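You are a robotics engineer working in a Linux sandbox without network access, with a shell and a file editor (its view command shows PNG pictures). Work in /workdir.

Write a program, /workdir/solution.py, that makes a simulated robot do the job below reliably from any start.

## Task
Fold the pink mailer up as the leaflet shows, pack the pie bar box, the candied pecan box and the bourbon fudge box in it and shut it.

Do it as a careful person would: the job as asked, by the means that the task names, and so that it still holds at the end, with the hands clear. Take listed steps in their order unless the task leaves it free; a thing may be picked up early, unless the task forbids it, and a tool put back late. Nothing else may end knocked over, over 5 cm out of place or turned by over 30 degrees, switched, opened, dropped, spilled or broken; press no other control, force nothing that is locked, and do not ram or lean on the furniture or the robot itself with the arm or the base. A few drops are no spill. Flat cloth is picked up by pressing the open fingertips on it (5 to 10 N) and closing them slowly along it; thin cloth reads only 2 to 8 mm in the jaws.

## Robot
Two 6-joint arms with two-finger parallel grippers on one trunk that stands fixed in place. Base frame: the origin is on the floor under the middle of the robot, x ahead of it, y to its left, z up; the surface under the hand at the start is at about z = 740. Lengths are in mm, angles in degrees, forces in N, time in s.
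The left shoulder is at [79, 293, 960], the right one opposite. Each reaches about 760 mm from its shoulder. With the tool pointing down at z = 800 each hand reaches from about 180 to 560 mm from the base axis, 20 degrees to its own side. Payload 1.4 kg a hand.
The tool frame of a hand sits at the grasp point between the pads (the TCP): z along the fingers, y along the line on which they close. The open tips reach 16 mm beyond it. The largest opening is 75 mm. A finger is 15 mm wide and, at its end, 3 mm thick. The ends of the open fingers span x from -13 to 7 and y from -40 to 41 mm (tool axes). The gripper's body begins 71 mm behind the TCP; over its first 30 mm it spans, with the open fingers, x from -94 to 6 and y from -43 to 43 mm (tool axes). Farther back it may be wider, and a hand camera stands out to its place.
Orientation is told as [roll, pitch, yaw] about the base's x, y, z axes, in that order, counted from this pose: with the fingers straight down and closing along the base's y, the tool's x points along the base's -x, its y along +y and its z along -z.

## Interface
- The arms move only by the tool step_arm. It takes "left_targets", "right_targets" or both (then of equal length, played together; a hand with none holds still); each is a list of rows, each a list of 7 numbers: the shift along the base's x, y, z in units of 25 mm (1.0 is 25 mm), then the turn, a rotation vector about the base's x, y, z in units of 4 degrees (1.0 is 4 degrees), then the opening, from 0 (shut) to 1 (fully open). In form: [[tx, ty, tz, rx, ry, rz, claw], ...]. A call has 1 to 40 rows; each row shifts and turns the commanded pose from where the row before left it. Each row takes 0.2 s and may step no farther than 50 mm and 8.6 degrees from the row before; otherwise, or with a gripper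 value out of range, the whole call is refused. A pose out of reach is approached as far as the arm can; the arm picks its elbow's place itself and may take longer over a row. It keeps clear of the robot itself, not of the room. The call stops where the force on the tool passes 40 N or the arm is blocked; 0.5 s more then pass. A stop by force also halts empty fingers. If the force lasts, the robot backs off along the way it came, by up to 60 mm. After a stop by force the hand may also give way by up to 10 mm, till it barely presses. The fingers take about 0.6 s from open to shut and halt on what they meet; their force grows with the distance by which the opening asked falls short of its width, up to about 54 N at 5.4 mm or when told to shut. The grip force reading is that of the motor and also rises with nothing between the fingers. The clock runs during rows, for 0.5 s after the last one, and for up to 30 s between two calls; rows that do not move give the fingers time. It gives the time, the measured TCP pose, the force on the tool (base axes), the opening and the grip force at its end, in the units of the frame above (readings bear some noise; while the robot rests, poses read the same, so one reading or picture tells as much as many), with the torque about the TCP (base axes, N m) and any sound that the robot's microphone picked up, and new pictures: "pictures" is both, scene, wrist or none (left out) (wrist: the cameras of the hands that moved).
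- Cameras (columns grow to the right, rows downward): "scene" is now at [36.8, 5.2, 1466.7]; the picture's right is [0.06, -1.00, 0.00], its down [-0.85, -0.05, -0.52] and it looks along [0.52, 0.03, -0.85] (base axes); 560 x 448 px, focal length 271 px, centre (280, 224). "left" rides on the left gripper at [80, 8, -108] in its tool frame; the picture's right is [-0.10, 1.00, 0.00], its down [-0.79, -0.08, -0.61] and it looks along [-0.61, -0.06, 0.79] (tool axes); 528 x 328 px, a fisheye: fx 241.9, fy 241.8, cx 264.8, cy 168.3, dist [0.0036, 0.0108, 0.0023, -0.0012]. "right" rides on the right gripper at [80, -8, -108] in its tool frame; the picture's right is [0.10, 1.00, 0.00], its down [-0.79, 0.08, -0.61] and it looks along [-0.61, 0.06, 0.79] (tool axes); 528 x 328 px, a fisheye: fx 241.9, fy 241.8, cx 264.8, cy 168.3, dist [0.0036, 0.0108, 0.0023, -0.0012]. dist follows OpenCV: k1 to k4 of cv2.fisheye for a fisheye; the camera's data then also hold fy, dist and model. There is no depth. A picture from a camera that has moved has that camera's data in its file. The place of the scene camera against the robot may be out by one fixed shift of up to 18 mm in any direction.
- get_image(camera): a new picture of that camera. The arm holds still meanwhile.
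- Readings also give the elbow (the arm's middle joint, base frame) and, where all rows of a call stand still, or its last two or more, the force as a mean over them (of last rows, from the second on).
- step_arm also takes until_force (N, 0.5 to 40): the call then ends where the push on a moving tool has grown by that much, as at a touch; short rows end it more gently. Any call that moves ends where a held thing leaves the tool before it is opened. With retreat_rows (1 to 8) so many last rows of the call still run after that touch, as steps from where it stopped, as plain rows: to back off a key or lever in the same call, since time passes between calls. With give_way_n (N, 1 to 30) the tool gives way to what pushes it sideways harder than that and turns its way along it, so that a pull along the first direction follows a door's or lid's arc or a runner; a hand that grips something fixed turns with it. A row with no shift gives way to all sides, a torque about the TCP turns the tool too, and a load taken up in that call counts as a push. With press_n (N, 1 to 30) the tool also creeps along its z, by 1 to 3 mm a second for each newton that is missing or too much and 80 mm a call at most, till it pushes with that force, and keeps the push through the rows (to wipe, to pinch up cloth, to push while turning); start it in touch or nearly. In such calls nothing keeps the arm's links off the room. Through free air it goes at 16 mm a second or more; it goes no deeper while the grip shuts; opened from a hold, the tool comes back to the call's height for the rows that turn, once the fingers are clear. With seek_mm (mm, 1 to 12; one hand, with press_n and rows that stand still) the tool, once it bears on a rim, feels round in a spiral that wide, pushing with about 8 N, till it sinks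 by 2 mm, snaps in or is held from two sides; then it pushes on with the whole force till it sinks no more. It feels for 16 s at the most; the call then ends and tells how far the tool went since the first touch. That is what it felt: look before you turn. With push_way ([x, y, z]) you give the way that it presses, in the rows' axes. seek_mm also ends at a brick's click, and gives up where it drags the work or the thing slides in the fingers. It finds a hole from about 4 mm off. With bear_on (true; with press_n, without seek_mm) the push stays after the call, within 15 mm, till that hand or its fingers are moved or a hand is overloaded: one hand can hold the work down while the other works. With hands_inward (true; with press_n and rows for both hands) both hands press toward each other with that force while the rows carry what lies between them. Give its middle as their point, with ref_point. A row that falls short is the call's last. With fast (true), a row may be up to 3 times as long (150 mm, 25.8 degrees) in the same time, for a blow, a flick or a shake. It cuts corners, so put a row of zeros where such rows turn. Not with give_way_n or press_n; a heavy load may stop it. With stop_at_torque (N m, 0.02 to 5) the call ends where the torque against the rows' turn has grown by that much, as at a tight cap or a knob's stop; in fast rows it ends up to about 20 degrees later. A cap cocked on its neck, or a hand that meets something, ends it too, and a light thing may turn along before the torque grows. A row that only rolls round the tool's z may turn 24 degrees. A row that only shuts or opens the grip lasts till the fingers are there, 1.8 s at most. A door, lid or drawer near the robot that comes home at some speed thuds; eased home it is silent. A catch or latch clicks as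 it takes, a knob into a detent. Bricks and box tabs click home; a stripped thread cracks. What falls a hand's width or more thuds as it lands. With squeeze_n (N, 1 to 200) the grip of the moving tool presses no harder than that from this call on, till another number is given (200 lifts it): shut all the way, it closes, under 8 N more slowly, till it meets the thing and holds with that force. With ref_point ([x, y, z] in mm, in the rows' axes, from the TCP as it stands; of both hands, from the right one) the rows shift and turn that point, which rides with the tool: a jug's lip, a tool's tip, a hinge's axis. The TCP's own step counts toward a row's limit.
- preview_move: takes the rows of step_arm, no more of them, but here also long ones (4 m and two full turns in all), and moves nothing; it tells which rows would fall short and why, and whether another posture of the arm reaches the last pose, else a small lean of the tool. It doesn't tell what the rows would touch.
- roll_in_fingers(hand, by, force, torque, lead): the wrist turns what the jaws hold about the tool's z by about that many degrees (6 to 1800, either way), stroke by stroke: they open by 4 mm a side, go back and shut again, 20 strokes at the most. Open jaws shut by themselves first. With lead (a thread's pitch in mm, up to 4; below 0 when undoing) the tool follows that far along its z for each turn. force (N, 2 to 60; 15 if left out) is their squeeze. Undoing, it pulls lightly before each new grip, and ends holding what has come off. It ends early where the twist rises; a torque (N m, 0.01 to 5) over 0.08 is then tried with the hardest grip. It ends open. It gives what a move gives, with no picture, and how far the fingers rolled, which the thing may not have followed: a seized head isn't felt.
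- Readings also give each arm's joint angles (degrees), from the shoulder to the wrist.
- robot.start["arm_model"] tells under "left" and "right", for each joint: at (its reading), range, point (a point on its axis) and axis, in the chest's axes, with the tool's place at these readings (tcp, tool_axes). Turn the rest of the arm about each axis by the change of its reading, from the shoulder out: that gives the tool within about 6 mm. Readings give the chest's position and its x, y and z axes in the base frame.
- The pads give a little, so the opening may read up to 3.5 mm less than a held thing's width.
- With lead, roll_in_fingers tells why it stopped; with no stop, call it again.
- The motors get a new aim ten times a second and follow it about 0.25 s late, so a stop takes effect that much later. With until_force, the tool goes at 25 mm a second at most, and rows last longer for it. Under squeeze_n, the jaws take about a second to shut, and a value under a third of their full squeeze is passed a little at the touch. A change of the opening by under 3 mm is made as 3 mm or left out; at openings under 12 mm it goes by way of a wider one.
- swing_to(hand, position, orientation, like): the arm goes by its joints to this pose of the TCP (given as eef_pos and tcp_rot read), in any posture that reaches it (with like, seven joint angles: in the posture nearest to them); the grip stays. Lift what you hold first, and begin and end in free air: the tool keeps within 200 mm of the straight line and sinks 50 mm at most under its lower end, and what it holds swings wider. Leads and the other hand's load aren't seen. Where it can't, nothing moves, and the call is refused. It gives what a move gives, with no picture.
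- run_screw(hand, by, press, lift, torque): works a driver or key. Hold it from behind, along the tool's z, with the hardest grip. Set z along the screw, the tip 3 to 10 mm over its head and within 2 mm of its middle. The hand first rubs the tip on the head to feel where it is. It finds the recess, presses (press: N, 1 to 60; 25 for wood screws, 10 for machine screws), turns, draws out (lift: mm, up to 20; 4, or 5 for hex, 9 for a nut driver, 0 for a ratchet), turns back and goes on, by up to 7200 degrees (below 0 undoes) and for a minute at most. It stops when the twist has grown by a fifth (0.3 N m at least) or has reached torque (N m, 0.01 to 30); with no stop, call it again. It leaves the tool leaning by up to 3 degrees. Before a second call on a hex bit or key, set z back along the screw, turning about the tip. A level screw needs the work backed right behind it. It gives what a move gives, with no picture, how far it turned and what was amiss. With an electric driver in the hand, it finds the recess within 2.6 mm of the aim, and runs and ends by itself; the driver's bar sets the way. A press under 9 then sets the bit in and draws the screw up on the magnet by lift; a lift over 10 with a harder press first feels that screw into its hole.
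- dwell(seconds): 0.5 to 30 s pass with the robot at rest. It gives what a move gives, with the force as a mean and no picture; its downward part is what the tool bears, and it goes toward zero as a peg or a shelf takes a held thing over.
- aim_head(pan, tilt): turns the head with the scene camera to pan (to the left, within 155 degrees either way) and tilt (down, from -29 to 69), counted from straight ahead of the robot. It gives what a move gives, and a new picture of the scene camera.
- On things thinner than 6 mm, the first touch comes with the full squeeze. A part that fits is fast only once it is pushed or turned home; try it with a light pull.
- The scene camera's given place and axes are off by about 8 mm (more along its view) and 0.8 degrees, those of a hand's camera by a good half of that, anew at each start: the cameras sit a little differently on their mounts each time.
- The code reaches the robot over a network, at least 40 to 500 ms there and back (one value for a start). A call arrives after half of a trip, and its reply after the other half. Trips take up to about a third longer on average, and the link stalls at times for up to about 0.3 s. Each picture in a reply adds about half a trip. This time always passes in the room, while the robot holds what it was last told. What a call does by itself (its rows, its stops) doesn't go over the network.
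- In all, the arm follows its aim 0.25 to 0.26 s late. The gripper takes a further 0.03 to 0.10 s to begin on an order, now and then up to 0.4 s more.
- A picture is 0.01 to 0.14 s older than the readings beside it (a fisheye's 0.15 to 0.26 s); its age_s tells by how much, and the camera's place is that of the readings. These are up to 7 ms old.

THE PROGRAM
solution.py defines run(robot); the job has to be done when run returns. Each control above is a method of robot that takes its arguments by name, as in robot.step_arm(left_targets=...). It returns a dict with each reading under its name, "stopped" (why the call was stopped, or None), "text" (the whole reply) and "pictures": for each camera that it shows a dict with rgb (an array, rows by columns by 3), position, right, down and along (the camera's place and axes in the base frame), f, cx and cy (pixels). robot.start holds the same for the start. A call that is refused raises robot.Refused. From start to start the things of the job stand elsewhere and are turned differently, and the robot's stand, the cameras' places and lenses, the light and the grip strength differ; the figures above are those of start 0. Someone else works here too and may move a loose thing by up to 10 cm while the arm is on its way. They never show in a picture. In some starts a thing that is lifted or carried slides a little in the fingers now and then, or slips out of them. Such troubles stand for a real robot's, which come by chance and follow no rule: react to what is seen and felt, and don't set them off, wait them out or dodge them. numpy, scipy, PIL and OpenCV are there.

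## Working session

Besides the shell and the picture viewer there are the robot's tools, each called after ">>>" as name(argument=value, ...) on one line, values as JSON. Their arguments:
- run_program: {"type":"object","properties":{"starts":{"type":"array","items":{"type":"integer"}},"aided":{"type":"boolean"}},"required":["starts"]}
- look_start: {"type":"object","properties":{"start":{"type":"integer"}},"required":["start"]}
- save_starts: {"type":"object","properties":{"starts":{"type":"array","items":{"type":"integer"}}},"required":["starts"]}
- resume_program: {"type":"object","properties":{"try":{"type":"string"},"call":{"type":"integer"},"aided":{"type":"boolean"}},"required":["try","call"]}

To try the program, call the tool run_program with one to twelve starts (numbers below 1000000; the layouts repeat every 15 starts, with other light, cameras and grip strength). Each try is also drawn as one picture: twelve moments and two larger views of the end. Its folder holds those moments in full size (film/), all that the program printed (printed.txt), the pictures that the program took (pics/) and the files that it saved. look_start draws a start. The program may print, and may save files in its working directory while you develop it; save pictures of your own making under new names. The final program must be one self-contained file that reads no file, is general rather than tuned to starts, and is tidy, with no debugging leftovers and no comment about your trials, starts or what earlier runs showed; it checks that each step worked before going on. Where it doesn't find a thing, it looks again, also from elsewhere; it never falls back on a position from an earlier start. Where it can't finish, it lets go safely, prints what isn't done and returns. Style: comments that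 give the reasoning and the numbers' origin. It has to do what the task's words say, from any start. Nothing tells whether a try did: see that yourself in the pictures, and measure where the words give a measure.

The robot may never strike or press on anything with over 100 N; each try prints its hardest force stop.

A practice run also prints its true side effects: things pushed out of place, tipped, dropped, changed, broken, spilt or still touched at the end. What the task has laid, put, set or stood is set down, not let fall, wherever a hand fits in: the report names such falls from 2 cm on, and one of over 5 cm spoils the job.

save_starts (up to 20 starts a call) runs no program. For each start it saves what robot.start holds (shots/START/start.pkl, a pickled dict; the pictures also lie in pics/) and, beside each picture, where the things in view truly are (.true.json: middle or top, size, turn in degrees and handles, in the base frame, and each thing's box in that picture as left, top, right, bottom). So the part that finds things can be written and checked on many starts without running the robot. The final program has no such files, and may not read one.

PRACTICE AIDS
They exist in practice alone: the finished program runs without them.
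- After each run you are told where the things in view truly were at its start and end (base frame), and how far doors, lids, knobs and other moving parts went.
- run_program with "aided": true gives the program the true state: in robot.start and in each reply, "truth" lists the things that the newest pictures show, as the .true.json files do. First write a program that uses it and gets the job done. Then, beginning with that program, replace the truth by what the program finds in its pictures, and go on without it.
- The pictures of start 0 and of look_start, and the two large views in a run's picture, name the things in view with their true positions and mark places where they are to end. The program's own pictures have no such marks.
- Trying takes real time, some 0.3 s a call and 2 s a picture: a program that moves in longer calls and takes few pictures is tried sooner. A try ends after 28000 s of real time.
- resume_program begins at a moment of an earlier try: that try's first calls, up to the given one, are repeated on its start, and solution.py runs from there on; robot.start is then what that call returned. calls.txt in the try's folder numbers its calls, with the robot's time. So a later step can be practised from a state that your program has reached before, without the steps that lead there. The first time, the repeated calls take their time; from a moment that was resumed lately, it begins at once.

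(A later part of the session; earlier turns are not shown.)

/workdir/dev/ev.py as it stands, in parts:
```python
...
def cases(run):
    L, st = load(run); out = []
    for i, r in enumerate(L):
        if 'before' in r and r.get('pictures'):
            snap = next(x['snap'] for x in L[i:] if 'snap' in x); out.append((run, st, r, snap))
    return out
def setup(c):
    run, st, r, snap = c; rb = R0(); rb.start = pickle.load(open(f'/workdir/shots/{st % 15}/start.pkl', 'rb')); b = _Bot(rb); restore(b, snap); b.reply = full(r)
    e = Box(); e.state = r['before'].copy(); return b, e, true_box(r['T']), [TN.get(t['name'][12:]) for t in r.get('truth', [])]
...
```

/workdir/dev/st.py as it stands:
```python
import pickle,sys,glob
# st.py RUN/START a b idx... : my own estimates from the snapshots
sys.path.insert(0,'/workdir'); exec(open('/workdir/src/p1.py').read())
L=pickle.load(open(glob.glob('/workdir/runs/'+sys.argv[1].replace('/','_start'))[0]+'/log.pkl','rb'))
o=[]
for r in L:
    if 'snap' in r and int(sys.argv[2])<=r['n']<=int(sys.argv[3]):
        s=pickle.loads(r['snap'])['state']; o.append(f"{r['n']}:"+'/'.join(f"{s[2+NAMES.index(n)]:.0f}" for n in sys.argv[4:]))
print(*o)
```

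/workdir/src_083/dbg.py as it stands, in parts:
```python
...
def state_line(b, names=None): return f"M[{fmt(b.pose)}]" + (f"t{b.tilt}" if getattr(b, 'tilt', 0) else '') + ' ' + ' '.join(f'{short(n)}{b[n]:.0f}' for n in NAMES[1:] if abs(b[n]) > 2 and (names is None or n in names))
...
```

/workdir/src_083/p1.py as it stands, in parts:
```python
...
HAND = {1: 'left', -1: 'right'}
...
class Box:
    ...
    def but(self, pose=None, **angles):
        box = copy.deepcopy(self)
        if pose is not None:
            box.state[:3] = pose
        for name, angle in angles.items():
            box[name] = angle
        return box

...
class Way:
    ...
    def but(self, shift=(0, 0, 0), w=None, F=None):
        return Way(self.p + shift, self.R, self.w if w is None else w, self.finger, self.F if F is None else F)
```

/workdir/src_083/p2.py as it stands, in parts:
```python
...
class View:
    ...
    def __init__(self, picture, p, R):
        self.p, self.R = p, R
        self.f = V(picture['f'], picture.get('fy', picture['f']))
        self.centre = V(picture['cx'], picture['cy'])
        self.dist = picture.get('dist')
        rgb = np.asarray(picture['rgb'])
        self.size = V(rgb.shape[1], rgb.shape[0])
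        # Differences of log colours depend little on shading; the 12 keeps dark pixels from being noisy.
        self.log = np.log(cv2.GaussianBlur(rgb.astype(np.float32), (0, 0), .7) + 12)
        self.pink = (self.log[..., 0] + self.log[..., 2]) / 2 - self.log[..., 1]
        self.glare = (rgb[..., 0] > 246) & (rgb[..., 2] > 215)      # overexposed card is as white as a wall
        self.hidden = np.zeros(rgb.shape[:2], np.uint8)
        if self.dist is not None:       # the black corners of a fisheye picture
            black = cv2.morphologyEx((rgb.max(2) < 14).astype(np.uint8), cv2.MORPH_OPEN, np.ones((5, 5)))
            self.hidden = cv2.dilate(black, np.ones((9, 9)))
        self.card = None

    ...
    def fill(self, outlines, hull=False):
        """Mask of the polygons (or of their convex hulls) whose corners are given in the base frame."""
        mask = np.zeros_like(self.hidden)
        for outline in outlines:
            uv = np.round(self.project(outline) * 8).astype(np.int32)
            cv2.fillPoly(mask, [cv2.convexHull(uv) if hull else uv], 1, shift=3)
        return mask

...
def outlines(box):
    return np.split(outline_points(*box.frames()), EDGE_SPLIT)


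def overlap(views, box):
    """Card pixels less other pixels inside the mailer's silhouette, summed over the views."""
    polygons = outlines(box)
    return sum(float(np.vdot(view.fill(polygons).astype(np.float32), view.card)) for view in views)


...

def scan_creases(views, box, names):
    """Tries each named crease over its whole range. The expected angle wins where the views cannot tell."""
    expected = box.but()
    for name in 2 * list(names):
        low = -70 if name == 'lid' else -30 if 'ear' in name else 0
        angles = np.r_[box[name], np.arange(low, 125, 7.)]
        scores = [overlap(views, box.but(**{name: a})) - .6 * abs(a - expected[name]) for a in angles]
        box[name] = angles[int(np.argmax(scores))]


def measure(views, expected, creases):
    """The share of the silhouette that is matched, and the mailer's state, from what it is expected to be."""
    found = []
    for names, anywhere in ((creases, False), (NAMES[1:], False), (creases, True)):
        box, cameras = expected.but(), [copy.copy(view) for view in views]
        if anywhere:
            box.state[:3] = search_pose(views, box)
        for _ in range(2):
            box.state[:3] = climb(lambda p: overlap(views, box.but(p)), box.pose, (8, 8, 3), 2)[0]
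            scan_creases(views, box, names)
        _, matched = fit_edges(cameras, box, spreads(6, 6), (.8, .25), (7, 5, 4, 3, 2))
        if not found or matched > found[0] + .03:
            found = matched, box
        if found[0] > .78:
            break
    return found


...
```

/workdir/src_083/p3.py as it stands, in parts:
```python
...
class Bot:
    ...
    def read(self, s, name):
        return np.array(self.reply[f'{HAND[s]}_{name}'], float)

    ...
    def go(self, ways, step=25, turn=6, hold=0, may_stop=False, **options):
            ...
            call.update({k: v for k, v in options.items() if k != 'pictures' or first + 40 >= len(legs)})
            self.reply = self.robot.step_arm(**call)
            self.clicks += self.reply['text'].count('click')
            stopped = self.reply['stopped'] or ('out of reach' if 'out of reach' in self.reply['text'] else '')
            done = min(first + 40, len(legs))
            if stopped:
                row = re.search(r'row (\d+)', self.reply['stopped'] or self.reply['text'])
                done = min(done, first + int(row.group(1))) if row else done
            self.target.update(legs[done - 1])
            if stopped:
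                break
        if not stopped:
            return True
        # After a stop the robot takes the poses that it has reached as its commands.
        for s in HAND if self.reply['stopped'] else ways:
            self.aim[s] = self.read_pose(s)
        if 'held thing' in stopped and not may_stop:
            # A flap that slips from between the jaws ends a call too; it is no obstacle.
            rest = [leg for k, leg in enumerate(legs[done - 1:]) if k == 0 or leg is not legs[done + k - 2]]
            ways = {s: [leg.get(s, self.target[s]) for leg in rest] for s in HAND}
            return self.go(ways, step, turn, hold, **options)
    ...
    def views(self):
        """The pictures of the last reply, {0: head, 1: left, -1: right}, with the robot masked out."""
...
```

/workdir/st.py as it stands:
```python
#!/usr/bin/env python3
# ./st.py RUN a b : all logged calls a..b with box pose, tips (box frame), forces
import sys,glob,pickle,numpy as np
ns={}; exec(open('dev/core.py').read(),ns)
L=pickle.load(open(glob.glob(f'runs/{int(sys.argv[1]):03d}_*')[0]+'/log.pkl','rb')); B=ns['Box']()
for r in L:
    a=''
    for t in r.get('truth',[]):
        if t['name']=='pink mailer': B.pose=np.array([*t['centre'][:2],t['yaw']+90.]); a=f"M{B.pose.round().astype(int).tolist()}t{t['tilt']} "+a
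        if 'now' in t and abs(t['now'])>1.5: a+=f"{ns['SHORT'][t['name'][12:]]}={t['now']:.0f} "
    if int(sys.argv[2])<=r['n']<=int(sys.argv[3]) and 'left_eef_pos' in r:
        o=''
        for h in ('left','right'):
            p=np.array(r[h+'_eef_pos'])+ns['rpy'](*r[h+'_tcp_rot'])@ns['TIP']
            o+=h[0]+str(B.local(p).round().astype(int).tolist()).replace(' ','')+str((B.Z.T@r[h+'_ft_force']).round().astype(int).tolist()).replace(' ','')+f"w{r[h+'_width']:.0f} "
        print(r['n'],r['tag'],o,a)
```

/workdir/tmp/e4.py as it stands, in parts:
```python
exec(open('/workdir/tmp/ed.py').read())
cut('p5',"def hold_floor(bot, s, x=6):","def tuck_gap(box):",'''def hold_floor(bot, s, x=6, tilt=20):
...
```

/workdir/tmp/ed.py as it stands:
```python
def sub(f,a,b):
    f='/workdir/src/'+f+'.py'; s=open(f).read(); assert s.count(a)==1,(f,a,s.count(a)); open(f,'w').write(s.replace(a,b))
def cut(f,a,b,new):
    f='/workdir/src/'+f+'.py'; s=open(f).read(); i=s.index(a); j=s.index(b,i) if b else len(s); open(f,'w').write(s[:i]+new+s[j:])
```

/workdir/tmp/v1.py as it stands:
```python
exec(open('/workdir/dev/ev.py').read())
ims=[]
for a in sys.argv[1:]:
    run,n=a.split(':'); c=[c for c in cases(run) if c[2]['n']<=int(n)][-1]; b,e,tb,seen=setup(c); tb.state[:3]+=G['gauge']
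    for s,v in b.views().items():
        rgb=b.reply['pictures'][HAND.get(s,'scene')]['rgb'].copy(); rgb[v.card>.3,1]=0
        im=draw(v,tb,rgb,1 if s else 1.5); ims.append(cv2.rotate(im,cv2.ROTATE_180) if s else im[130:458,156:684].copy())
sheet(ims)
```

View /workdir/tmp/a.png

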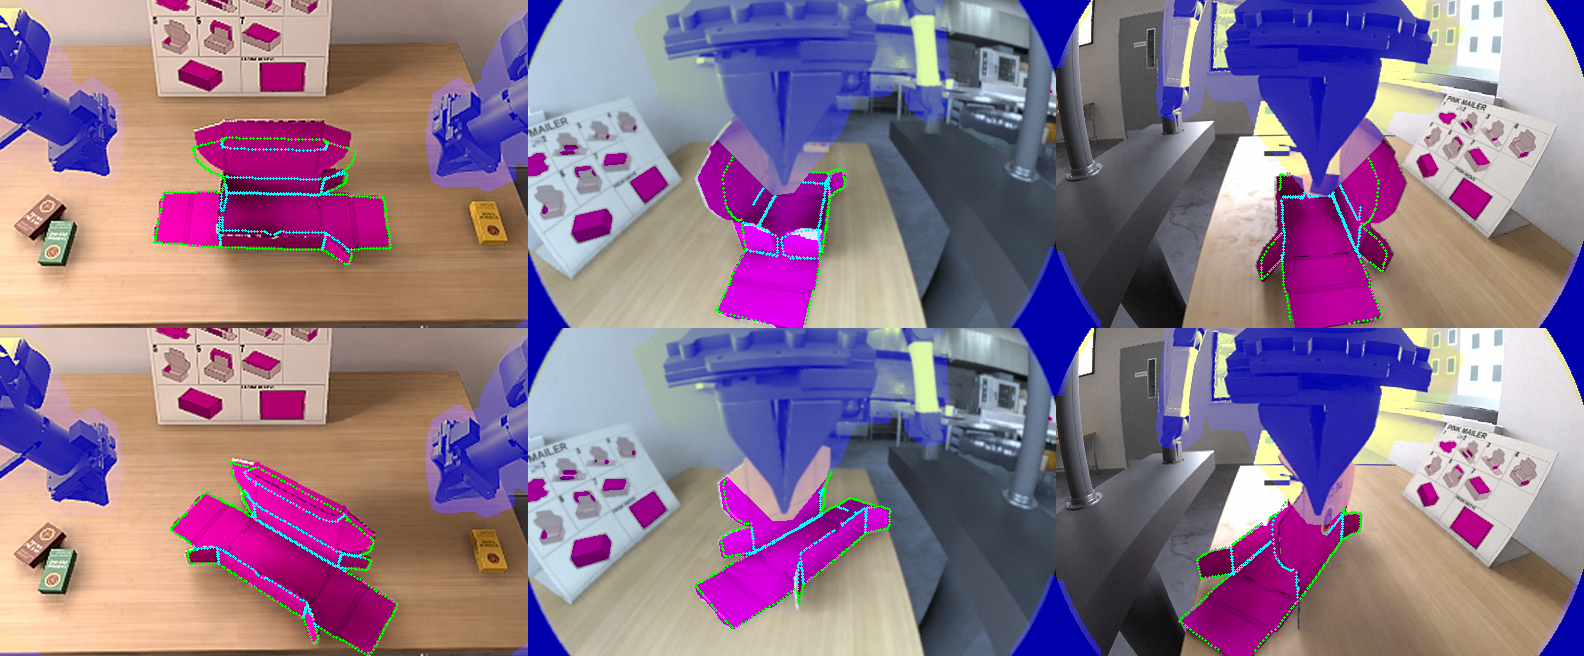

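```bash
cd /workdir && python3 dev/st.py 083/1 80 240 front back lid tuck 'left wing'; ./eq 083/1 60 103 | cut -c1-130; grep -E "^(9[0-9]|10[0-3]) " runs/083_start1/trace.txt | grep -E "scan" | cut -c1-150 | head -8; grep -E "^13[5-8] " runs/083_start1/trace.txt | grep scan | cut -c1-170
```

```text
94:95/91/65/112/-1 103:96/90/66/112/-0 111:96/85/68/110/-0 120:83/83/67/109/-0 129:83/82/62/108/-0 138:83/34/53/46/29 146:86/47/43/46/28 158:87/48/40/49/21 167:79/51/38/49/19 177:78/45/33/46/17 185:78/49/30/46/16 192:79/52/28/46/14 214:96/71/22/28/12 224:89/73/19/42/14 232:92/75/15/42/14
69 crease_tuck [408,33,-91] tu57 | .92 
78 crease_front [408,34,-90] fr17 | .93 
94 raise_walls [408,38,-90] li0 tu45 fr95 ba93 Lfe-38 Lbe-28 Rfe-38 Rbe-28 | .83  li+65 tu+66
103 carry [399,-17,-35] tu56 | .71 e[2,3,1] li+66 tu+56
94 scan M[403,45,-89] fr98 ba91 li63 tu112
94 scan M[401,45,-89] fr98 ba91 li63 tu112
102 scan M[393,-11,-34] 
102 scan M[393,-11,-34] 
102 scan M[393,-11,-34] fr98 ba49 li56 tu14 Lbe-16 Lwi21 Rfe-37 Rbe26 Rwi7
102 scan M[391,-11,-34] fr98 ba49 li56 tu14 Lbe-16 Lwi14 Rfe-37 Rbe26 Rwi7
102 scan M[394,-12,-34] 
102 scan M[394,-12,-34] 
138 scan M[435,-1,-1] ba35 Lbe89
138 scan M[435,-1,-1] ba35 Lbe89
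138 scan M[435,-1,-1] fr83 ba35 li56 tu42 Lfe88 Lbe89 Lwi28 Rfe-36 Rbe12 Rwi28
138 scan M[435,-1,-1] fr83 ba35 li56 tu42 Lfe88 Lbe89 Lwi28 Rfe-36 Rbe12 Rwi28
138 scan M[433,-2,-1] ba35 Lbe85
138 scan M[433,-2,-1] ba35 Lbe85
```

```bash
cd /workdir && python3 tmp/v1.py 083/1:94 083/12:110 && python3 - <<'E'
exec(open('/workdir/dev/ev.py').read())
for run,n in (('083/1',94),('083/12',110)):
    c=[c for c in cases(run) if c[2]['n']<=n][-1]; b,e,tb,seen=setup(c); tb.state[:3]+=G['gauge']
    for s,v in b.views().items(): print(run,s,[round(overlap([v],x)) for x in (tb,e,b.box,tb.but(lid=63,tuck=112))],round(float((v.card>0).sum())))
    print(state_line(e))
E
```

```text
083/1 0 [5596, 4924, 5544, 5494] 7663
083/1 1 [6235, 5921, 8854, 8687] 14648
083/1 -1 [11398, 11308, 9794, 9951] 13909
M[401,39,-89] fr92 ba90 tu48 Lfe-33 Lbe-22 Rfe-33 Rbe-22 Rto2 Rin3
083/12 0 [5731, 3894, 5657, 5056] 7382
083/12 1 [19806, 14451, 19666, 16756] 23451
083/12 -1 [9681, 6771, 9503, 8721] 12754
M[411,33,-90] fr92 ba90 tu48 Lfe-33 Lbe-22 Lwi2 Lin2 Rfe-33 Rbe-22
```

View /workdir/tmp/a.png

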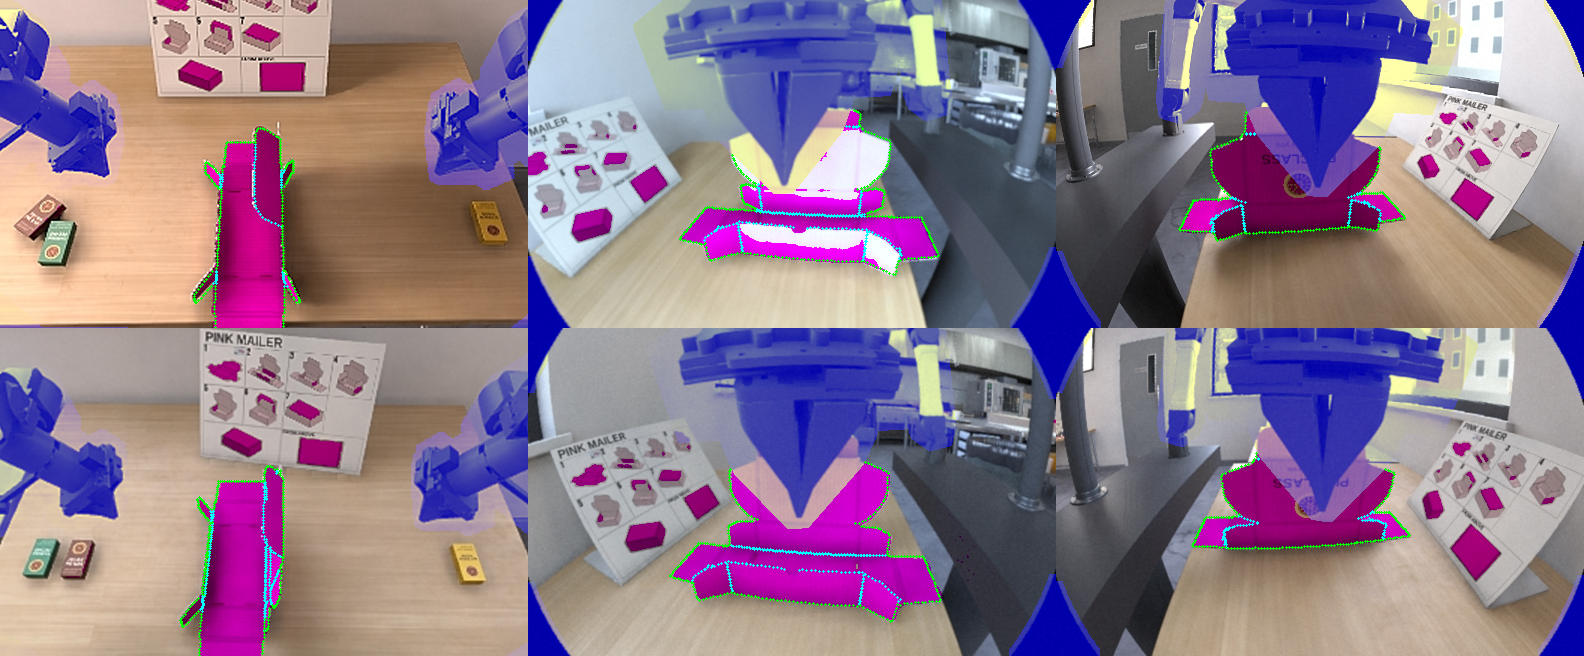

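```bash
cd /workdir && cat > tmp/v2.py <<'E'
exec(open('/workdir/dev/ev.py').read())
for run,n in (('083/1',94),('082/2',97),('083/17',88)):
    c=[c for c in cases(run) if c[2]['n']<=n][-1]; b,e,tb,seen=setup(c); tb.state[:3]+=G['gauge']
    for s,v in b.views().items():
        rgb=b.reply['pictures'][HAND.get(s,'scene')]['rgb']; m=(cv2.erode(v.fill(outlines(tb)),np.ones((7,7)))>0)&(v.hidden==0); bad=m&(v.card<-.2); un=m&(abs(v.card)<.01)
        print(run,s,'bad',bad.sum(),'unk',un.sum(),'of',m.sum(),'bad rgb',np.percentile(rgb[bad],[10,50,90],axis=0).tolist() if bad.sum()>50 else '','top',np.percentile(rgb.reshape(-1,3),99.7,axis=0),'wood',round(float(np.percentile(v.pink[v.hidden==0],20)),3))
E
python3 tmp/v2.py
```

```text
083/1 0 bad 2 unk 20 of 4645 bad rgb  top [255. 255. 255.] wood -0.001
083/1 1 bad 4581 unk 1190 of 15615 bad rgb [[238.0, 233.0, 253.0], [241.0, 241.0, 255.0], [246.0, 247.0, 255.0]] top [248. 255. 255.] wood -0.039
083/1 -1 bad 161 unk 1 of 10388 bad rgb [[74.0, 41.0, 27.0], [115.0, 80.0, 58.0], [121.0, 86.0, 63.0]] top [255. 255. 255.] wood -0.011
082/2 0 bad 2 unk 2319 of 8975 bad rgb  top [255. 255. 255.] wood -0.028
082/2 1 bad 44 unk 48 of 16770 bad rgb  top [255. 240. 231.] wood -0.03
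082/2 -1 bad 414 unk 10842 of 19034 bad rgb [[126.30000000000001, 114.0, 114.30000000000001], [204.0, 193.5, 194.0], [244.0, 232.0, 242.7]] top [255. 255. 255.] wood -0.028
083/17 0 bad 0 unk 0 of 7115 bad rgb  top [255. 248. 236.] wood -0.008
083/17 1 bad 5 unk 1 of 18087 bad rgb  top [255. 250. 254.] wood -0.021
083/17 -1 bad 76 unk 8 of 21543 bad rgb [[52.5, 50.0, 52.0], [199.5, 174.0, 174.5], [238.0, 213.0, 220.5]] top [240. 242. 242.] wood -0.015
```

```bash
cd /workdir && cat > tmp/e.py <<'E'
exec(open('/workdir/tmp/ed.py').read())
sub('p2',"(rgb[..., 0] > 246) & (rgb[..., 2] > 215)      # overexposed card is as white as a wall","(rgb[..., 0] > 226) & (rgb[..., 2] > 208)      # overexposed card is as white as a wall")
cut('p2',"def scan_creases(","def measure(",'''def scan_creases(views, box, names):
    """Tries each named crease over its whole range. The expected angle wins where the views cannot tell."""
    expected = box.but()
    for name in 2 * list(names):
        low = -70 if name == 'lid' else -30 if 'ear' in name else 0
        trials = [box.but(**{name: a}) for a in (box[name], *np.arange(low, 125, 7.))]
        if name == 'back':      # the lid makes most of the silhouette, so it is also tried pointing as it does
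            trials += [trial.but(lid=box['lid'] + box['back'] - trial['back']) for trial in trials[1:]]
        box.state = max(trials, key=lambda trial: overlap(views, trial) - .6 * abs(trial.state - expected.state).sum()).state


''')
sub('p3',"""            self.target.update(legs[done - 1])
            if stopped:
                break
""","""            self.target.update(legs[done - 1])
            if stopped:
                self.opening.update({s: 75 * rows[s][done - 1][6] for s in rows})
                break
""")
E
python3 tmp/e.py; sed -n '/def scan_creases/,/^def lock_on/p' src/p2.py | tail -22 | head -6; export OMP_NUM_THREADS=1; time python3 dev/ev.py 083/1 083/17 082/2 083/12 083/8 2>&1 | tail -32 | cut -c1-170
```

```text
        box.state = max(trials, key=lambda trial: overlap(views, trial) - .6 * abs(trial.state - expected.state).sum()).state


def measure(views, expected, creases):
    """The share of the silhouette that is matched, and the mailer's state, from what it is expected to be."""
    found = []
083/1 102 m0.74 1,1,1 li-0+39 tu56-52
083/1 120 m0.76 2,2,0 tu55+54
083/1 146 m0.78 1,2,0 ba80-14 li-0+20 Rwi0+13
083/1 157 m0.78 2,1,-0 Lwi0+20 Rwi0+20
083/1 167 m0.77 2,2,0 Lwi0+19 Rwi0+21
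083/1 176 m0.79 2,2,0 Lwi0+18 Rwi0+20
083/1 185 m0.78 2,1,-0 Lwi0+15 Rwi0+16
083/1 192 m0.79 1,2,0 Lwi0+14 Rwi0+13
083/1 214 m0.75 2,2,0 tu54-26 Lfe86-86 Rwi0+14
083/1 223 m0.78 4,1,0 tu54-12 Rwi0+13
083/1 231 m0.81 2,-0,1 Lwi0+14 Rwi0+13
083/1 254 m0.83 3,4,-0 tu54-13
083/1 262 m0.87 3,2,-0 tu54-13
083/1 310 m0.82 3,5,1
083/1 321 m0.83 3,5,1
083/1 325 m0.80 3,5,1
083/1 335 m0.79 4,5,0
083/1 361 m0.81 5,3,0
083/17 98 m0.78 -1,-2,0 tu19+27
083/17 104 m0.83 -2,-1,1 tu17+27
083/17 113 m0.83 -1,-1,1 tu17+24
083/17 122 m0.83 -1,-1,1 tu17+22
083/17 131 m0.84 -1,-2,1 tu17+19
083/17 141 m0.87 -1,-2,1 tu17+15
083/8 176 m0.93 -0,2,-1 Rfe82+13
106 surveys t6.1/46.0 front:-1/2 back:-0/2 lid:0/3 tuck:1/18 front ear:1/3 back ear:1/4 outer:-0/3 top:-1/5 inner:1/14 wing:1/8 m [0.65, 0.75, 0.87]
real	5m40.608s
user	10m25.211s
sys	0m12.702s
```

```bash
cd /workdir && ./mk "" && python3 dev/dry2.py 4 q 2>&1 | tail -3 | cut -c1-170; ./mk "CHEAT=False; FILM=('shut','roll_side','right_back_wall')"
```

```text
   park pie 386,239,52 27 -> 480,420,0
  ! crease_tuck:1223 ARMS 27@12 /13
time 809 calls 302
```

>>> run_program(starts=[6,11,12,3,17,19], aided=true)

```text
start 6: the program ran to its end; ended at 1315 s after 375 calls; force stops 0; side effects: none; picture: runs/084_start6/film.png
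truly, at the start (base frame, mm): pink mailer middle [335.0, -20.0, 741.0], turned 25.0 degrees; pie bar box middle [303.0, 427.0, 750.0], turned 164.0 degrees; pink mailer inside top [334.0, -16.0, 743.0], turned 25.0 degrees; candied pecan box middle [474.0, 373.0, 750.0], turned -135.0 degrees; bourbon fudge box middle [305.0, -387.0, 750.0], turned -121.0 degrees; pink mailer right lid wing middle [360.0, 202.0, 741.0], turned to 0.0 degrees (shut 90.0, open 0.0); pink mailer front wall middle [375.0, -106.0, 741.0], turned to 0.0 degrees (shut 90.0, open 0.0); pink mailer left front ear middle [258.0, -159.0, 741.0], turned to -0.0 degrees (shut 90.0, open 0.0); pink mailer left outer wall middle [213.0, -77.0, 741.0], turned to -0.0 degrees (shut 90.0, open 0.0); pink mailer right back ear middle [413.0, 120.0, 741.0], turned to 0.0 degrees (shut 90.0, open 0.0); pink mailer left wall top middle [181.0, -91.0, 741.0], turned to -0.0 degrees (shut 90.0, open 0.0); pink mailer tuck flap middle [218.0, 234.0, 741.0], turned to -0.0 degrees (shut 90.0, open 0.0); pink mailer lid middle [256.0, 152.0, 741.0], turned to -0.0 degrees (shut 90.0, open 0.0); pink mailer back wall middle [295.0, 67.0, 741.0], turned to -0.0 degrees (shut 90.0, open 0.0); pink mailer right front ear middle [492.0, -51.0, 741.0], turned to -0.0 degrees (shut 90.0, open 0.0); pink mailer left back ear middle [179.0, 12.0, 741.0], turned to 0.0 degrees (shut 90.0, open 0.0)
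truly, at the end (base frame, mm): pink mailer front wall middle [396.0, 102.0, 773.0], turned to 89.2 degrees (shut 90.0, open 0.0); pink mailer lid middle [403.0, 38.0, 802.0], turned to 91.0 degrees (shut 90.0, open 0.0); pink mailer left wall top middle [502.0, 49.0, 805.0], turned to 82.8 degrees (shut 90.0, open 0.0); pink mailer right wall top middle [303.0, 27.0, 805.0], turned to 82.7 degrees (shut 90.0, open 0.0); pink mailer back wall middle [410.0, -25.0, 773.0], turned to 91.1 degrees (shut 90.0, open 0.0); pink mailer left inner wall middle [499.0, 49.0, 774.0], turned to 96.5 degrees (shut 90.0, open 0.0); pink mailer left outer wall middle [506.0, 50.0, 773.0], turned to 89.6 degrees (shut 90.0, open 0.0); pink mailer right inner wall middle [307.0, 27.0, 774.0], turned to 96.6 degrees (shut 90.0, open 0.0); pink mailer right outer wall middle [300.0, 27.0, 773.0], turned to 89.6 degrees (shut 90.0, open 0.0); leaflet middle [771.0, 125.0, 873.0], turned -77.0 degrees
truly, parts that move: pink mailer right lid wing turns from 90 (shut) to 0 (open) degrees: 0 at the start, -0.1 to 172 on the way, 98.7 at the end; pink mailer front wall turns from 90 (shut) to 0 (open) degrees: 0 at the start, -0.1 to 158.3 on the way, 89.2 at the end; pink mailer left front ear turns from 90 (shut) to 0 (open) degrees: -0 at the start, -66.4 to 158.9 on the way, 89.6 at the end; pink mailer left outer wall turns from 90 (shut) to 0 (open) degrees: -0 at the start, -0.1 to 90.4 on the way, 89.6 at the end; pink mailer right back ear turns from 90 (shut) to 0 (open) degrees: 0 at the start, -66.2 to 165 on the way, 89.6 at the end; pink mailer left wall top turns from 90 (shut) to 0 (open) degrees: -0 at the start, -0 to 99.1 on the way, 82.8 at the end; pink mailer tuck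 flap turns from 90 (shut) to 0 (open) degrees: -0 at the start, -0 to 114.1 on the way, 88.6 at the end; pink mailer lid turns from 90 (shut) to 0 (open) degrees: -0 at the start, -50.8 to 91 on the way, 91 at the end
  ! 311 lower:971 stopped in row 8 (left hand): the force on the tool changed by as much as was asked; the commanded p
  FAILED 319 pack['candied pecan'] FAILED the good is not in the hand, or it met something
  ! 346 lower:971 stopped in row 8 (right hand): the force on the tool changed by as much as was asked; the commanded

start 11: the program ran to its end; ended at 1062 s after 351 calls; force stops 0; side effects: none; picture: runs/084_start11/film.png
truly, at the start (base frame, mm): pink mailer middle [459.0, 104.0, 741.0], turned -45.0 degrees; pie bar box middle [402.0, 491.0, 750.0], turned 166.0 degrees; pink mailer inside top [462.0, 106.0, 743.0], turned -45.0 degrees; candied pecan box middle [571.0, 464.0, 750.0], turned 81.0 degrees; bourbon fudge box middle [499.0, -405.0, 750.0], turned 1.0 degrees; pink mailer front wall middle [392.0, 36.0, 741.0], turned to 0.0 degrees (shut 90.0, open 0.0); pink mailer left inner wall middle [315.0, 248.0, 741.0], turned to 0.0 degrees (shut 90.0, open 0.0); pink mailer left wall top middle [339.0, 224.0, 741.0], turned to 0.0 degrees (shut 90.0, open 0.0); pink mailer left front ear middle [302.0, 128.0, 741.0], turned to -0.0 degrees (shut 90.0, open 0.0); pink mailer left back ear middle [435.0, 261.0, 741.0], turned to 0.0 degrees (shut 90.0, open 0.0); pink mailer left outer wall middle [364.0, 199.0, 741.0], turned to 0.0 degrees (shut 90.0, open 0.0); pink mailer right front ear middle [483.0, -54.0, 741.0], turned to -0.0 degrees (shut 90.0, open 0.0); pink mailer left lid wing middle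 [513.0, 320.0, 741.0], turned to 0.0 degrees (shut 90.0, open 0.0); pink mailer back wall middle [527.0, 171.0, 741.0], turned to -0.0 degrees (shut 90.0, open 0.0); pink mailer right outer wall middle [554.0, 8.0, 741.0], turned to 0.0 degrees (shut 90.0, open 0.0); pink mailer right wall top middle [579.0, -17.0, 741.0], turned to 0.0 degrees (shut 90.0, open 0.0)
truly, at the end (base frame, mm): pink mailer middle [389.0, 3.0, 741.0], turned -94.0 degrees; pie bar box middle [393.0, 58.0, 753.0], turned 82.0 degrees; pink mailer inside top [393.0, 2.0, 743.0], turned -94.0 degrees; candied pecan box middle [393.0, -46.0, 753.0], turned 90.0 degrees; bourbon fudge box middle [430.0, -430.0, 750.0], turned 91.0 degrees; pink mailer right lid wing middle [453.0, -90.0, 872.0], turned to 98.0 degrees (shut 90.0, open 0.0); pink mailer left lid wing middle [464.0, 87.0, 872.0], turned to 98.0 degrees (shut 90.0, open 0.0); pink mailer right wall top middle [383.0, -97.0, 805.0], turned to 82.3 degrees (shut 90.0, open 0.0); pink mailer left wall top middle [395.0, 103.0, 805.0], turned to 83.2 degrees (shut 90.0, open 0.0); pink mailer right outer wall middle [383.0, -101.0, 773.0], turned to 89.6 degrees (shut 90.0, open 0.0); pink mailer right inner wall middle [383.0, -94.0, 774.0], turned to 97.0 degrees (shut 90.0, open 0.0); pink mailer left outer wall middle [396.0, 106.0, 773.0], turned to 89.6 degrees (shut 90.0, open 0.0); pink mailer left inner wall middle [395.0, 99.0, 774.0], turned to 96.1 degrees (shut 90.0, open 0.0); pink mailer tuck flap middle [495.0, -4.0, 945.0], turned to 43.8 degrees (shut 90.0, open 0.0); pink mailer lid middle [479.0, -3.0, 862.0], turned to -23.2 degrees (shut 90.0, open 0.0); pink mailer back wall middle [453.0, -2.0, 773.0],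 turned to 89.2 degrees (shut 90.0, open 0.0)
truly, parts that move: pink mailer front wall turns from 90 (shut) to 0 (open) degrees: 0 at the start, -0.1 to 151.9 on the way, 89.8 at the end; pink mailer left inner wall turns from 90 (shut) to 0 (open) degrees: 0 at the start, 0 to 107.8 on the way, 96.1 at the end; pink mailer left wall top turns from 90 (shut) to 0 (open) degrees: 0 at the start, 0 to 99.5 on the way, 83.2 at the end; pink mailer left front ear turns from 90 (shut) to 0 (open) degrees: -0 at the start, -45.2 to 162.4 on the way, 89.6 at the end; pink mailer left back ear turns from 90 (shut) to 0 (open) degrees: 0 at the start, -41.7 to 155.3 on the way, 89.6 at the end; pink mailer left outer wall turns from 90 (shut) to 0 (open) degrees: 0 at the start, -0.1 to 90.4 on the way, 89.6 at the end; pink mailer right front ear turns from 90 (shut) to 0 (open) degrees: -0 at the start, -45.2 to 152.6 on the way, 89.6 at the end; pink mailer left lid wing turns from 90 (shut) to 0 (open) degrees: 0 at the start, 0 to 172 on the way, 98 at the end
  ! 270 lower:971 stopped in row 8 (left hand): the force on the tool changed by as much as was asked; the commanded p
  ! 281 lower:971 stopped in row 8 (left hand): the force on the tool changed by as much as was asked; the commanded p
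  ! 295 lower:971 stopped in row 4 (right hand): the force on the tool changed by as much as was asked; the commanded 
  ! 298 lower:971 stopped in row 5 (right hand): the force on the tool changed by as much as was asked; the commanded 
  FAILED 299 pack['bourbon fudge'] FAILED the good came down on something
  ! 311 lower:971 stopped in row 4 (right hand): the force on the tool changed by as much as was asked; the commanded 
  ! 314 lower:971 stopped in row 5 (right hand): the force on the tool changed by as much as was asked; the commanded 
  FAILED 315 pack['bourbon fudge'] FAILED the good came down on something
  ! 327 lower:971 stopped in row 4 (right hand): the force on the tool changed by as much as was asked; the commanded 
  ! 330 lower:971 stopped in row 5 (right hand): the force on the tool changed by as much as was asked; the commanded 
  FAILED 331 pack['bourbon fudge'] FAILED the good came down on something
  ! 343 lower:971 stopped in row 4 (right hand): the force on the tool changed by as much as was asked; the commanded 
  ! 346 lower:971 stopped in row 5 (right hand): the force on the tool changed by as much as was asked; the commanded 
  FAILED 347 pack['bourbon fudge'] FAILED the good came down on something
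Not finished: ('pack', 'bourbon fudge') did not work

start 12: the program ran to its end; ended at 693 s after 238 calls; force stops 0; side effects: none; picture: runs/084_start12/film.png
truly, at the start (base frame, mm): pink mailer middle [363.0, -15.0, 741.0], turned -134.0 degrees; pie bar box middle [307.0, 307.0, 750.0], turned -144.0 degrees; pink mailer inside top [366.0, -18.0, 743.0], turned -134.0 degrees; candied pecan box middle [537.0, 256.0, 750.0], turned 6.0 degrees; bourbon fudge box middle [426.0, -349.0, 750.0], turned 167.0 degrees; pink mailer left front ear middle [384.0, 143.0, 741.0], turned to -0.0 degrees (shut 90.0, open 0.0); pink mailer front wall middle [294.0, 51.0, 741.0], turned to 0.0 degrees (shut 90.0, open 0.0); pink mailer right outer wall middle [270.0, -113.0, 741.0], turned to 0.0 degrees (shut 90.0, open 0.0); pink mailer right front ear middle [206.0, -43.0, 741.0], turned to -0.0 degrees (shut 90.0, open 0.0); pink mailer right wall top middle [246.0, -138.0, 741.0], turned to 0.0 degrees (shut 90.0, open 0.0); pink mailer right inner wall middle [222.0, -163.0, 741.0], turned to 0.0 degrees (shut 90.0, open 0.0); pink mailer right back ear middle [343.0, -173.0, 741.0], turned to 0.0 degrees (shut 90.0, open 0.0); pink mailer left outer wall middle [456.0, 83.0, 741.0], turned to 0.0 degrees (shut 90.0, open 0.0); pink mailer left wall top middle [480.0, 108.0, 741.0], turned to 0.0 degrees (shut 90.0, open 0.0); pink mailer back wall middle [433.0, -81.0, 741.0], turned to -0.0 degrees (shut 90.0, open 0.0); pink mailer left inner wall middle [504.0, 133.0, 741.0], turned to 0.0 degrees (shut 90.0, open 0.0)
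truly, at the end (base frame, mm): pink mailer middle [439.0, 2.0, 741.0], turned -85.0 degrees; pie bar box middle [417.0, 416.0, 750.0], turned -91.0 degrees; pink mailer inside top [443.0, 2.0, 743.0], turned -85.0 degrees; candied pecan box middle [478.0, 496.0, 750.0], turned 89.0 degrees; bourbon fudge box middle [414.0, -441.0, 750.0], turned -93.0 degrees; pink mailer left lid wing middle [497.0, 122.0, 868.0], turned to 0.2 degrees (shut 90.0, open 0.0); pink mailer right lid wing middle [515.0, -108.0, 868.0], turned to 0.1 degrees (shut 90.0, open 0.0); pink mailer left inner wall middle [423.0, 205.0, 747.0], turned to 1.2 degrees (shut 90.0, open 0.0); pink mailer left front ear middle [380.0, 121.0, 772.0], turned to 33.9 degrees (shut 90.0, open 0.0); pink mailer right wall top middle [447.0, -98.0, 805.0], turned to 83.9 degrees (shut 90.0, open 0.0); pink mailer left wall top middle [425.0, 171.0, 742.0], turned to 6.2 degrees (shut 90.0, open 0.0); pink mailer left back ear middle [467.0, 109.0, 772.0], turned to 79.9 degrees (shut 90.0, open 0.0); pink mailer left outer wall middle [428.0, 136.0, 742.0], turned to 0.3 degrees (shut 90.0, open 0.0); pink mailer right outer wall middle [447.0, -102.0, 773.0], turned to 89.6 degrees (shut 90.0, open 0.0); pink mailer right inner wall middle [446.0, -95.0, 774.0], turned to 95.5 degrees (shut 90.0, open 0.0); pink mailer tuck flap middle [487.0, 5.0, 948.0], turned to 50.3 degrees (shut 90.0, open 0.0)
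truly, parts that move: pink mailer left front ear turns from 90 (shut) to 0 (open) degrees: -0 at the start, -68.7 to 67.9 on the way, 33.9 at the end; pink mailer front wall turns from 90 (shut) to 0 (open) degrees: 0 at the start, 0 to 158.7 on the way, 88.2 at the end; pink mailer right outer wall turns from 90 (shut) to 0 (open) degrees: 0 at the start, -0.1 to 90.4 on the way, 89.6 at the end; pink mailer right front ear turns from 90 (shut) to 0 (open) degrees: -0 at the start, -68.7 to 167.8 on the way, 89.6 at the end; pink mailer right wall top turns from 90 (shut) to 0 (open) degrees: 0 at the start, -0.1 to 99.7 on the way, 83.9 at the end; pink mailer right inner wall turns from 90 (shut) to 0 (open) degrees: 0 at the start, 0 to 109.6 on the way, 95.5 at the end; pink mailer right back ear turns from 90 (shut) to 0 (open) degrees: 0 at the start, -45.4 to 159.4 on the way, 90 at the end; pink mailer left outer wall turns from 90 (shut) to 0 (open) degrees: 0 at the start, -0.1 to 5.7 on the way, 0.3 at the end
  ! 23 lower:971 stopped in row 5 (right hand): the force on the tool changed by as much as was asked; the commanded 
  ! 32 lower:971 stopped in row 5 (left hand): the force on the tool changed by as much as was asked; the commanded p
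Not finished: ('crease_side', 1) did not work

start 3: the program ran to its end; ended at 1266 s after 389 calls; force stops 0; side effects: none; picture: runs/084_start3/film.png
truly, at the start (base frame, mm): pink mailer middle [358.0, 141.0, 741.0], turned -97.0 degrees; pie bar box middle [598.0, 341.0, 750.0], turned -14.0 degrees; pink mailer inside top [362.0, 141.0, 743.0], turned -97.0 degrees; candied pecan box middle [505.0, 542.0, 750.0], turned -119.0 degrees; bourbon fudge box middle [289.0, -182.0, 750.0], turned 113.0 degrees; pink mailer right front ear middle [249.0, 25.0, 741.0], turned to -0.0 degrees (shut 90.0, open 0.0); pink mailer left front ear middle [279.0, 280.0, 741.0], turned to -0.0 degrees (shut 90.0, open 0.0); pink mailer right outer wall middle [342.0, 7.0, 741.0], turned to 0.0 degrees (shut 90.0, open 0.0); pink mailer right wall top middle [338.0, -27.0, 741.0], turned to 0.0 degrees (shut 90.0, open 0.0); pink mailer left wall top middle [378.0, 310.0, 741.0], turned to 0.0 degrees (shut 90.0, open 0.0); pink mailer left outer wall middle [374.0, 275.0, 741.0], turned to 0.0 degrees (shut 90.0, open 0.0); pink mailer left inner wall middle [382.0, 344.0, 741.0], turned to 0.0 degrees (shut 90.0, open 0.0); pink mailer right inner wall middle [334.0, -61.0, 741.0], turned to 0.0 degrees (shut 90.0, open 0.0); pink mailer front wall middle [263.0, 152.0, 741.0], turned to 0.0 degrees (shut 90.0, open 0.0); pink mailer right back ear middle [437.0, 3.0, 741.0], turned to 0.0 degrees (shut 90.0, open 0.0); pink mailer left back ear middle [467.0, 258.0, 741.0], turned to 0.0 degrees (shut 90.0, open 0.0)
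truly, at the end (base frame, mm): pink mailer tuck flap middle [391.0, 87.0, 800.0], turned to 98.7 degrees (shut 90.0, open 0.0); pink mailer front wall middle [391.0, 91.0, 773.0], turned to 89.9 degrees (shut 90.0, open 0.0); pink mailer lid middle [396.0, 25.0, 816.0], turned to 78.6 degrees (shut 90.0, open 0.0); pink mailer left wall top middle [496.0, 35.0, 805.0], turned to 82.8 degrees (shut 90.0, open 0.0); pink mailer back wall middle [401.0, -37.0, 773.0], turned to 90.5 degrees (shut 90.0, open 0.0); pink mailer right lid wing middle [309.0, 23.0, 794.0], turned to 102.2 degrees (shut 90.0, open 0.0); pink mailer right wall top middle [296.0, 19.0, 805.0], turned to 85.9 degrees (shut 90.0, open 0.0); pink mailer left inner wall middle [492.0, 35.0, 774.0], turned to 96.5 degrees (shut 90.0, open 0.0); pink mailer left outer wall middle [499.0, 36.0, 773.0], turned to 89.6 degrees (shut 90.0, open 0.0); pink mailer right inner wall middle [300.0, 19.0, 774.0], turned to 93.5 degrees (shut 90.0, open 0.0); pink mailer right outer wall middle [293.0, 18.0, 773.0], turned to 89.6 degrees (shut 90.0, open 0.0); leaflet middle [805.0, 240.0, 873.0], turned -100.0 degrees
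truly, parts that move: pink mailer right front ear turns from 90 (shut) to 0 (open) degrees: -0 at the start, -68.5 to 167 on the way, 89.6 at the end; pink mailer left front ear turns from 90 (shut) to 0 (open) degrees: -0 at the start, -68.5 to 159.7 on the way, 89.6 at the end; pink mailer right outer wall turns from 90 (shut) to 0 (open) degrees: 0 at the start, -0.1 to 90.4 on the way, 89.6 at the end; pink mailer right wall top turns from 90 (shut) to 0 (open) degrees: 0 at the start, 0 to 99.6 on the way, 85.9 at the end; pink mailer left wall top turns from 90 (shut) to 0 (open) degrees: 0 at the start, -0.2 to 99.3 on the way, 82.8 at the end; pink mailer left outer wall turns from 90 (shut) to 0 (open) degrees: 0 at the start, -0.1 to 90.4 on the way, 89.6 at the end; pink mailer left inner wall turns from 90 (shut) to 0 (open) degrees: 0 at the start, 0 to 111 on the way, 96.5 at the end; pink mailer right inner wall turns from 90 (shut) to 0 (open) degrees: 0 at the start, 0 to 107.4 on the way, 93.5 at the end
  ! 23 lower:971 stopped in row 5 (left hand): the force on the tool changed by as much as was asked; the commanded p
  ! 287 lower:971 stopped in row 8 (left hand): the force on the tool changed by as much as was asked; the commanded p
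  ! 297 lower:971 stopped in row 8 (left hand): the force on the tool changed by as much as was asked; the commanded p
  FAILED 309 pack['bourbon fudge'] FAILED the good is not in the hand, or it met something
  ! 321 lower:971 stopped in row 8 (right hand): the force on the tool changed by as much as was asked; the commanded 
Not finished: ('shut',) did not work

start 17: the program ran to its end; ended at 1141 s after 361 calls; force stops 0; side effects: none; picture: runs/084_start17/film.png
truly, at the start (base frame, mm): pink mailer middle [334.0, -128.0, 741.0], turned -79.0 degrees; pie bar box middle [298.0, 241.0, 750.0], turned -110.0 degrees; pink mailer inside top [338.0, -127.0, 743.0], turned -79.0 degrees; candied pecan box middle [446.0, 277.0, 750.0], turned 151.0 degrees; bourbon fudge box middle [596.0, -369.0, 750.0], turned 130.0 degrees; pink mailer left inner wall middle [297.0, 73.0, 741.0], turned to 0.0 degrees (shut 90.0, open 0.0); pink mailer left wall top middle [303.0, 39.0, 741.0], turned to 0.0 degrees (shut 90.0, open 0.0); pink mailer front wall middle [241.0, -145.0, 741.0], turned to 0.0 degrees (shut 90.0, open 0.0); pink mailer left outer wall middle [310.0, 5.0, 741.0], turned to 0.0 degrees (shut 90.0, open 0.0); pink mailer left front ear middle [218.0, -18.0, 741.0], turned to -0.0 degrees (shut 90.0, open 0.0); pink mailer right front ear middle [265.0, -271.0, 741.0], turned to -0.0 degrees (shut 90.0, open 0.0); pink mailer right outer wall middle [359.0, -260.0, 741.0], turned to 0.0 degrees (shut 90.0, open 0.0); pink mailer right wall top middle [365.0, -295.0, 741.0], turned to 0.0 degrees (shut 90.0, open 0.0); pink mailer left back ear middle [403.0, 16.0, 741.0], turned to 0.0 degrees (shut 90.0, open 0.0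); pink mailer back wall middle [428.0, -110.0, 741.0], turned to -0.0 degrees (shut 90.0, open 0.0); pink mailer right inner wall middle [372.0, -328.0, 741.0], turned to 0.0 degrees (shut 90.0, open 0.0)
truly, at the end (base frame, mm): pink mailer front wall middle [386.0, 104.0, 773.0], turned to 89.2 degrees (shut 90.0, open 0.0); pink mailer lid middle [392.0, 39.0, 802.0], turned to 90.9 degrees (shut 90.0, open 0.0); pink mailer left wall top middle [492.0, 49.0, 805.0], turned to 83.8 degrees (shut 90.0, open 0.0); pink mailer right wall top middle [292.0, 30.0, 805.0], turned to 82.1 degrees (shut 90.0, open 0.0); pink mailer back wall middle [398.0, -23.0, 773.0], turned to 91.1 degrees (shut 90.0, open 0.0); pink mailer left inner wall middle [488.0, 49.0, 774.0], turned to 95.5 degrees (shut 90.0, open 0.0); pink mailer left outer wall middle [495.0, 49.0, 773.0], turned to 89.6 degrees (shut 90.0, open 0.0); pink mailer right inner wall middle [296.0, 31.0, 774.0], turned to 97.2 degrees (shut 90.0, open 0.0); pink mailer right outer wall middle [289.0, 30.0, 773.0], turned to 89.6 degrees (shut 90.0, open 0.0)
truly, parts that move: pink mailer left inner wall turns from 90 (shut) to 0 (open) degrees: 0 at the start, 0 to 109.4 on the way, 95.5 at the end; pink mailer left wall top turns from 90 (shut) to 0 (open) degrees: 0 at the start, 0 to 99.2 on the way, 83.8 at the end; pink mailer front wall turns from 90 (shut) to 0 (open) degrees: 0 at the start, 0 to 158.7 on the way, 89.2 at the end; pink mailer left outer wall turns from 90 (shut) to 0 (open) degrees: 0 at the start, -0.1 to 90.4 on the way, 89.6 at the end; pink mailer left front ear turns from 90 (shut) to 0 (open) degrees: -0 at the start, -69.1 to 161.2 on the way, 89.6 at the end; pink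 mailer right front ear turns from 90 (shut) to 0 (open) degrees: -0 at the start, -69.1 to 168.2 on the way, 89.6 at the end; pink mailer right outer wall turns from 90 (shut) to 0 (open) degrees: 0 at the start, -0.1 to 90.4 on the way, 89.6 at the end; pink mailer right wall top turns from 90 (shut) to 0 (open) degrees: 0 at the start, 0 to 99.3 on the way, 82.1 at the end
  ! 306 lower:971 stopped in row 8 (left hand): the force on the tool changed by as much as was asked; the commanded p
  ! 317 lower:971 stopped in row 8 (left hand): the force on the tool changed by as much as was asked; the commanded p
  ! 332 lower:971 stopped in row 8 (right hand): the force on the tool changed by as much as was asked; the commanded

start 19: the program ran to its end; ended at 987 s after 331 calls; force stops 0; side effects: none; picture: runs/084_start19/film.png
truly, at the start (base frame, mm): pink mailer middle [428.0, -13.0, 741.0], turned -130.0 degrees; pie bar box middle [386.0, 239.0, 750.0], turned -38.0 degrees; pink mailer inside top [431.0, -16.0, 743.0], turned -130.0 degrees; candied pecan box middle [382.0, 495.0, 750.0], turned 92.0 degrees; bourbon fudge box middle [528.0, -297.0, 750.0], turned 78.0 degrees; pink mailer left front ear middle [437.0, 146.0, 741.0], turned to -0.0 degrees (shut 90.0, open 0.0); pink mailer front wall middle [355.0, 48.0, 741.0], turned to 0.0 degrees (shut 90.0, open 0.0); pink mailer left outer wall middle [514.0, 91.0, 741.0], turned to 0.0 degrees (shut 90.0, open 0.0); pink mailer left wall top middle [536.0, 118.0, 741.0], turned to 0.0 degrees (shut 90.0, open 0.0); pink mailer left inner wall middle [558.0, 144.0, 741.0], turned to 0.0 degrees (shut 90.0, open 0.0); pink mailer right inner wall middle [298.0,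 -171.0, 741.0], turned to 0.0 degrees (shut 90.0, open 0.0); pink mailer right front ear middle [273.0, -52.0, 741.0], turned to -0.0 degrees (shut 90.0, open 0.0); pink mailer right wall top middle [320.0, -144.0, 741.0], turned to 0.0 degrees (shut 90.0, open 0.0); pink mailer right back ear middle [419.0, -172.0, 741.0], turned to 0.0 degrees (shut 90.0, open 0.0); pink mailer right lid wing middle [502.0, -224.0, 741.0], turned to 0.0 degrees (shut 90.0, open 0.0); pink mailer left back ear middle [583.0, 26.0, 741.0], turned to 0.0 degrees (shut 90.0, open 0.0)
truly, at the end (base frame, mm): pink mailer tuck flap middle [395.0, 99.0, 775.0], turned to 90.4 degrees (shut 90.0, open 0.0); pink mailer front wall middle [395.0, 102.0, 773.0], turned to 89.2 degrees (shut 90.0, open 0.0); pink mailer lid middle [401.0, 38.0, 804.0], turned to 89.2 degrees (shut 90.0, open 0.0); pink mailer left wall top middle [501.0, 47.0, 805.0], turned to 84.9 degrees (shut 90.0, open 0.0); pink mailer right wall top middle [301.0, 29.0, 805.0], turned to 82.8 degrees (shut 90.0, open 0.0); pink mailer back wall middle [407.0, -25.0, 773.0], turned to 91.2 degrees (shut 90.0, open 0.0); pink mailer right lid wing middle [313.0, 31.0, 781.0], turned to 98.1 degrees (shut 90.0, open 0.0); pink mailer left inner wall middle [497.0, 47.0, 774.0], turned to 94.4 degrees (shut 90.0, open 0.0); pink mailer right inner wall middle [305.0, 29.0, 774.0], turned to 96.5 degrees (shut 90.0, open 0.0); pink mailer left outer wall middle [504.0, 48.0, 773.0], turned to 89.6 degrees (shut 90.0, open 0.0); pink mailer right outer wall middle [298.0, 29.0, 773.0], turned to 89.6 degrees (shut 90.0, open 0.0)
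truly, parts that move: pink mailer left front ear turns from 90 (shut) to 0 (open) degrees: -0 at the start, -62.4 to 158.3 on the way, 89.6 at the end; pink mailer front wall turns from 90 (shut) to 0 (open) degrees: 0 at the start, 0 to 157.1 on the way, 89.2 at the end; pink mailer left outer wall turns from 90 (shut) to 0 (open) degrees: 0 at the start, 0 to 90.4 on the way, 89.6 at the end; pink mailer left wall top turns from 90 (shut) to 0 (open) degrees: 0 at the start, -0.1 to 99.3 on the way, 84.9 at the end; pink mailer left inner wall turns from 90 (shut) to 0 (open) degrees: 0 at the start, 0 to 107.4 on the way, 94.4 at the end; pink mailer right inner wall turns from 90 (shut) to 0 (open) degrees: 0 at the start, 0 to 110.1 on the way, 96.5 at the end; pink mailer right front ear turns from 90 (shut) to 0 (open) degrees: -0 at the start, -62.4 to 166.3 on the way, 89.6 at the end; pink mailer right wall top turns from 90 (shut) to 0 (open) degrees: 0 at the start, 0 to 99.4 on the way, 82.8 at the end
  ! 23 lower:971 stopped in row 5 (right hand): the force on the tool changed by as much as was asked; the commanded 
  ! 32 lower:971 stopped in row 5 (left hand): the force on the tool changed by as much as was asked; the commanded p
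  ! 278 lower:971 stopped in row 8 (left hand): the force on the tool changed by as much as was asked; the commanded p
  ! 288 lower:971 stopped in row 8 (left hand): the force on the tool changed by as much as was asked; the commanded p
  ! 303 lower:971 stopped in row 8 (right hand): the force on the tool changed by as much as was asked; the commanded
```

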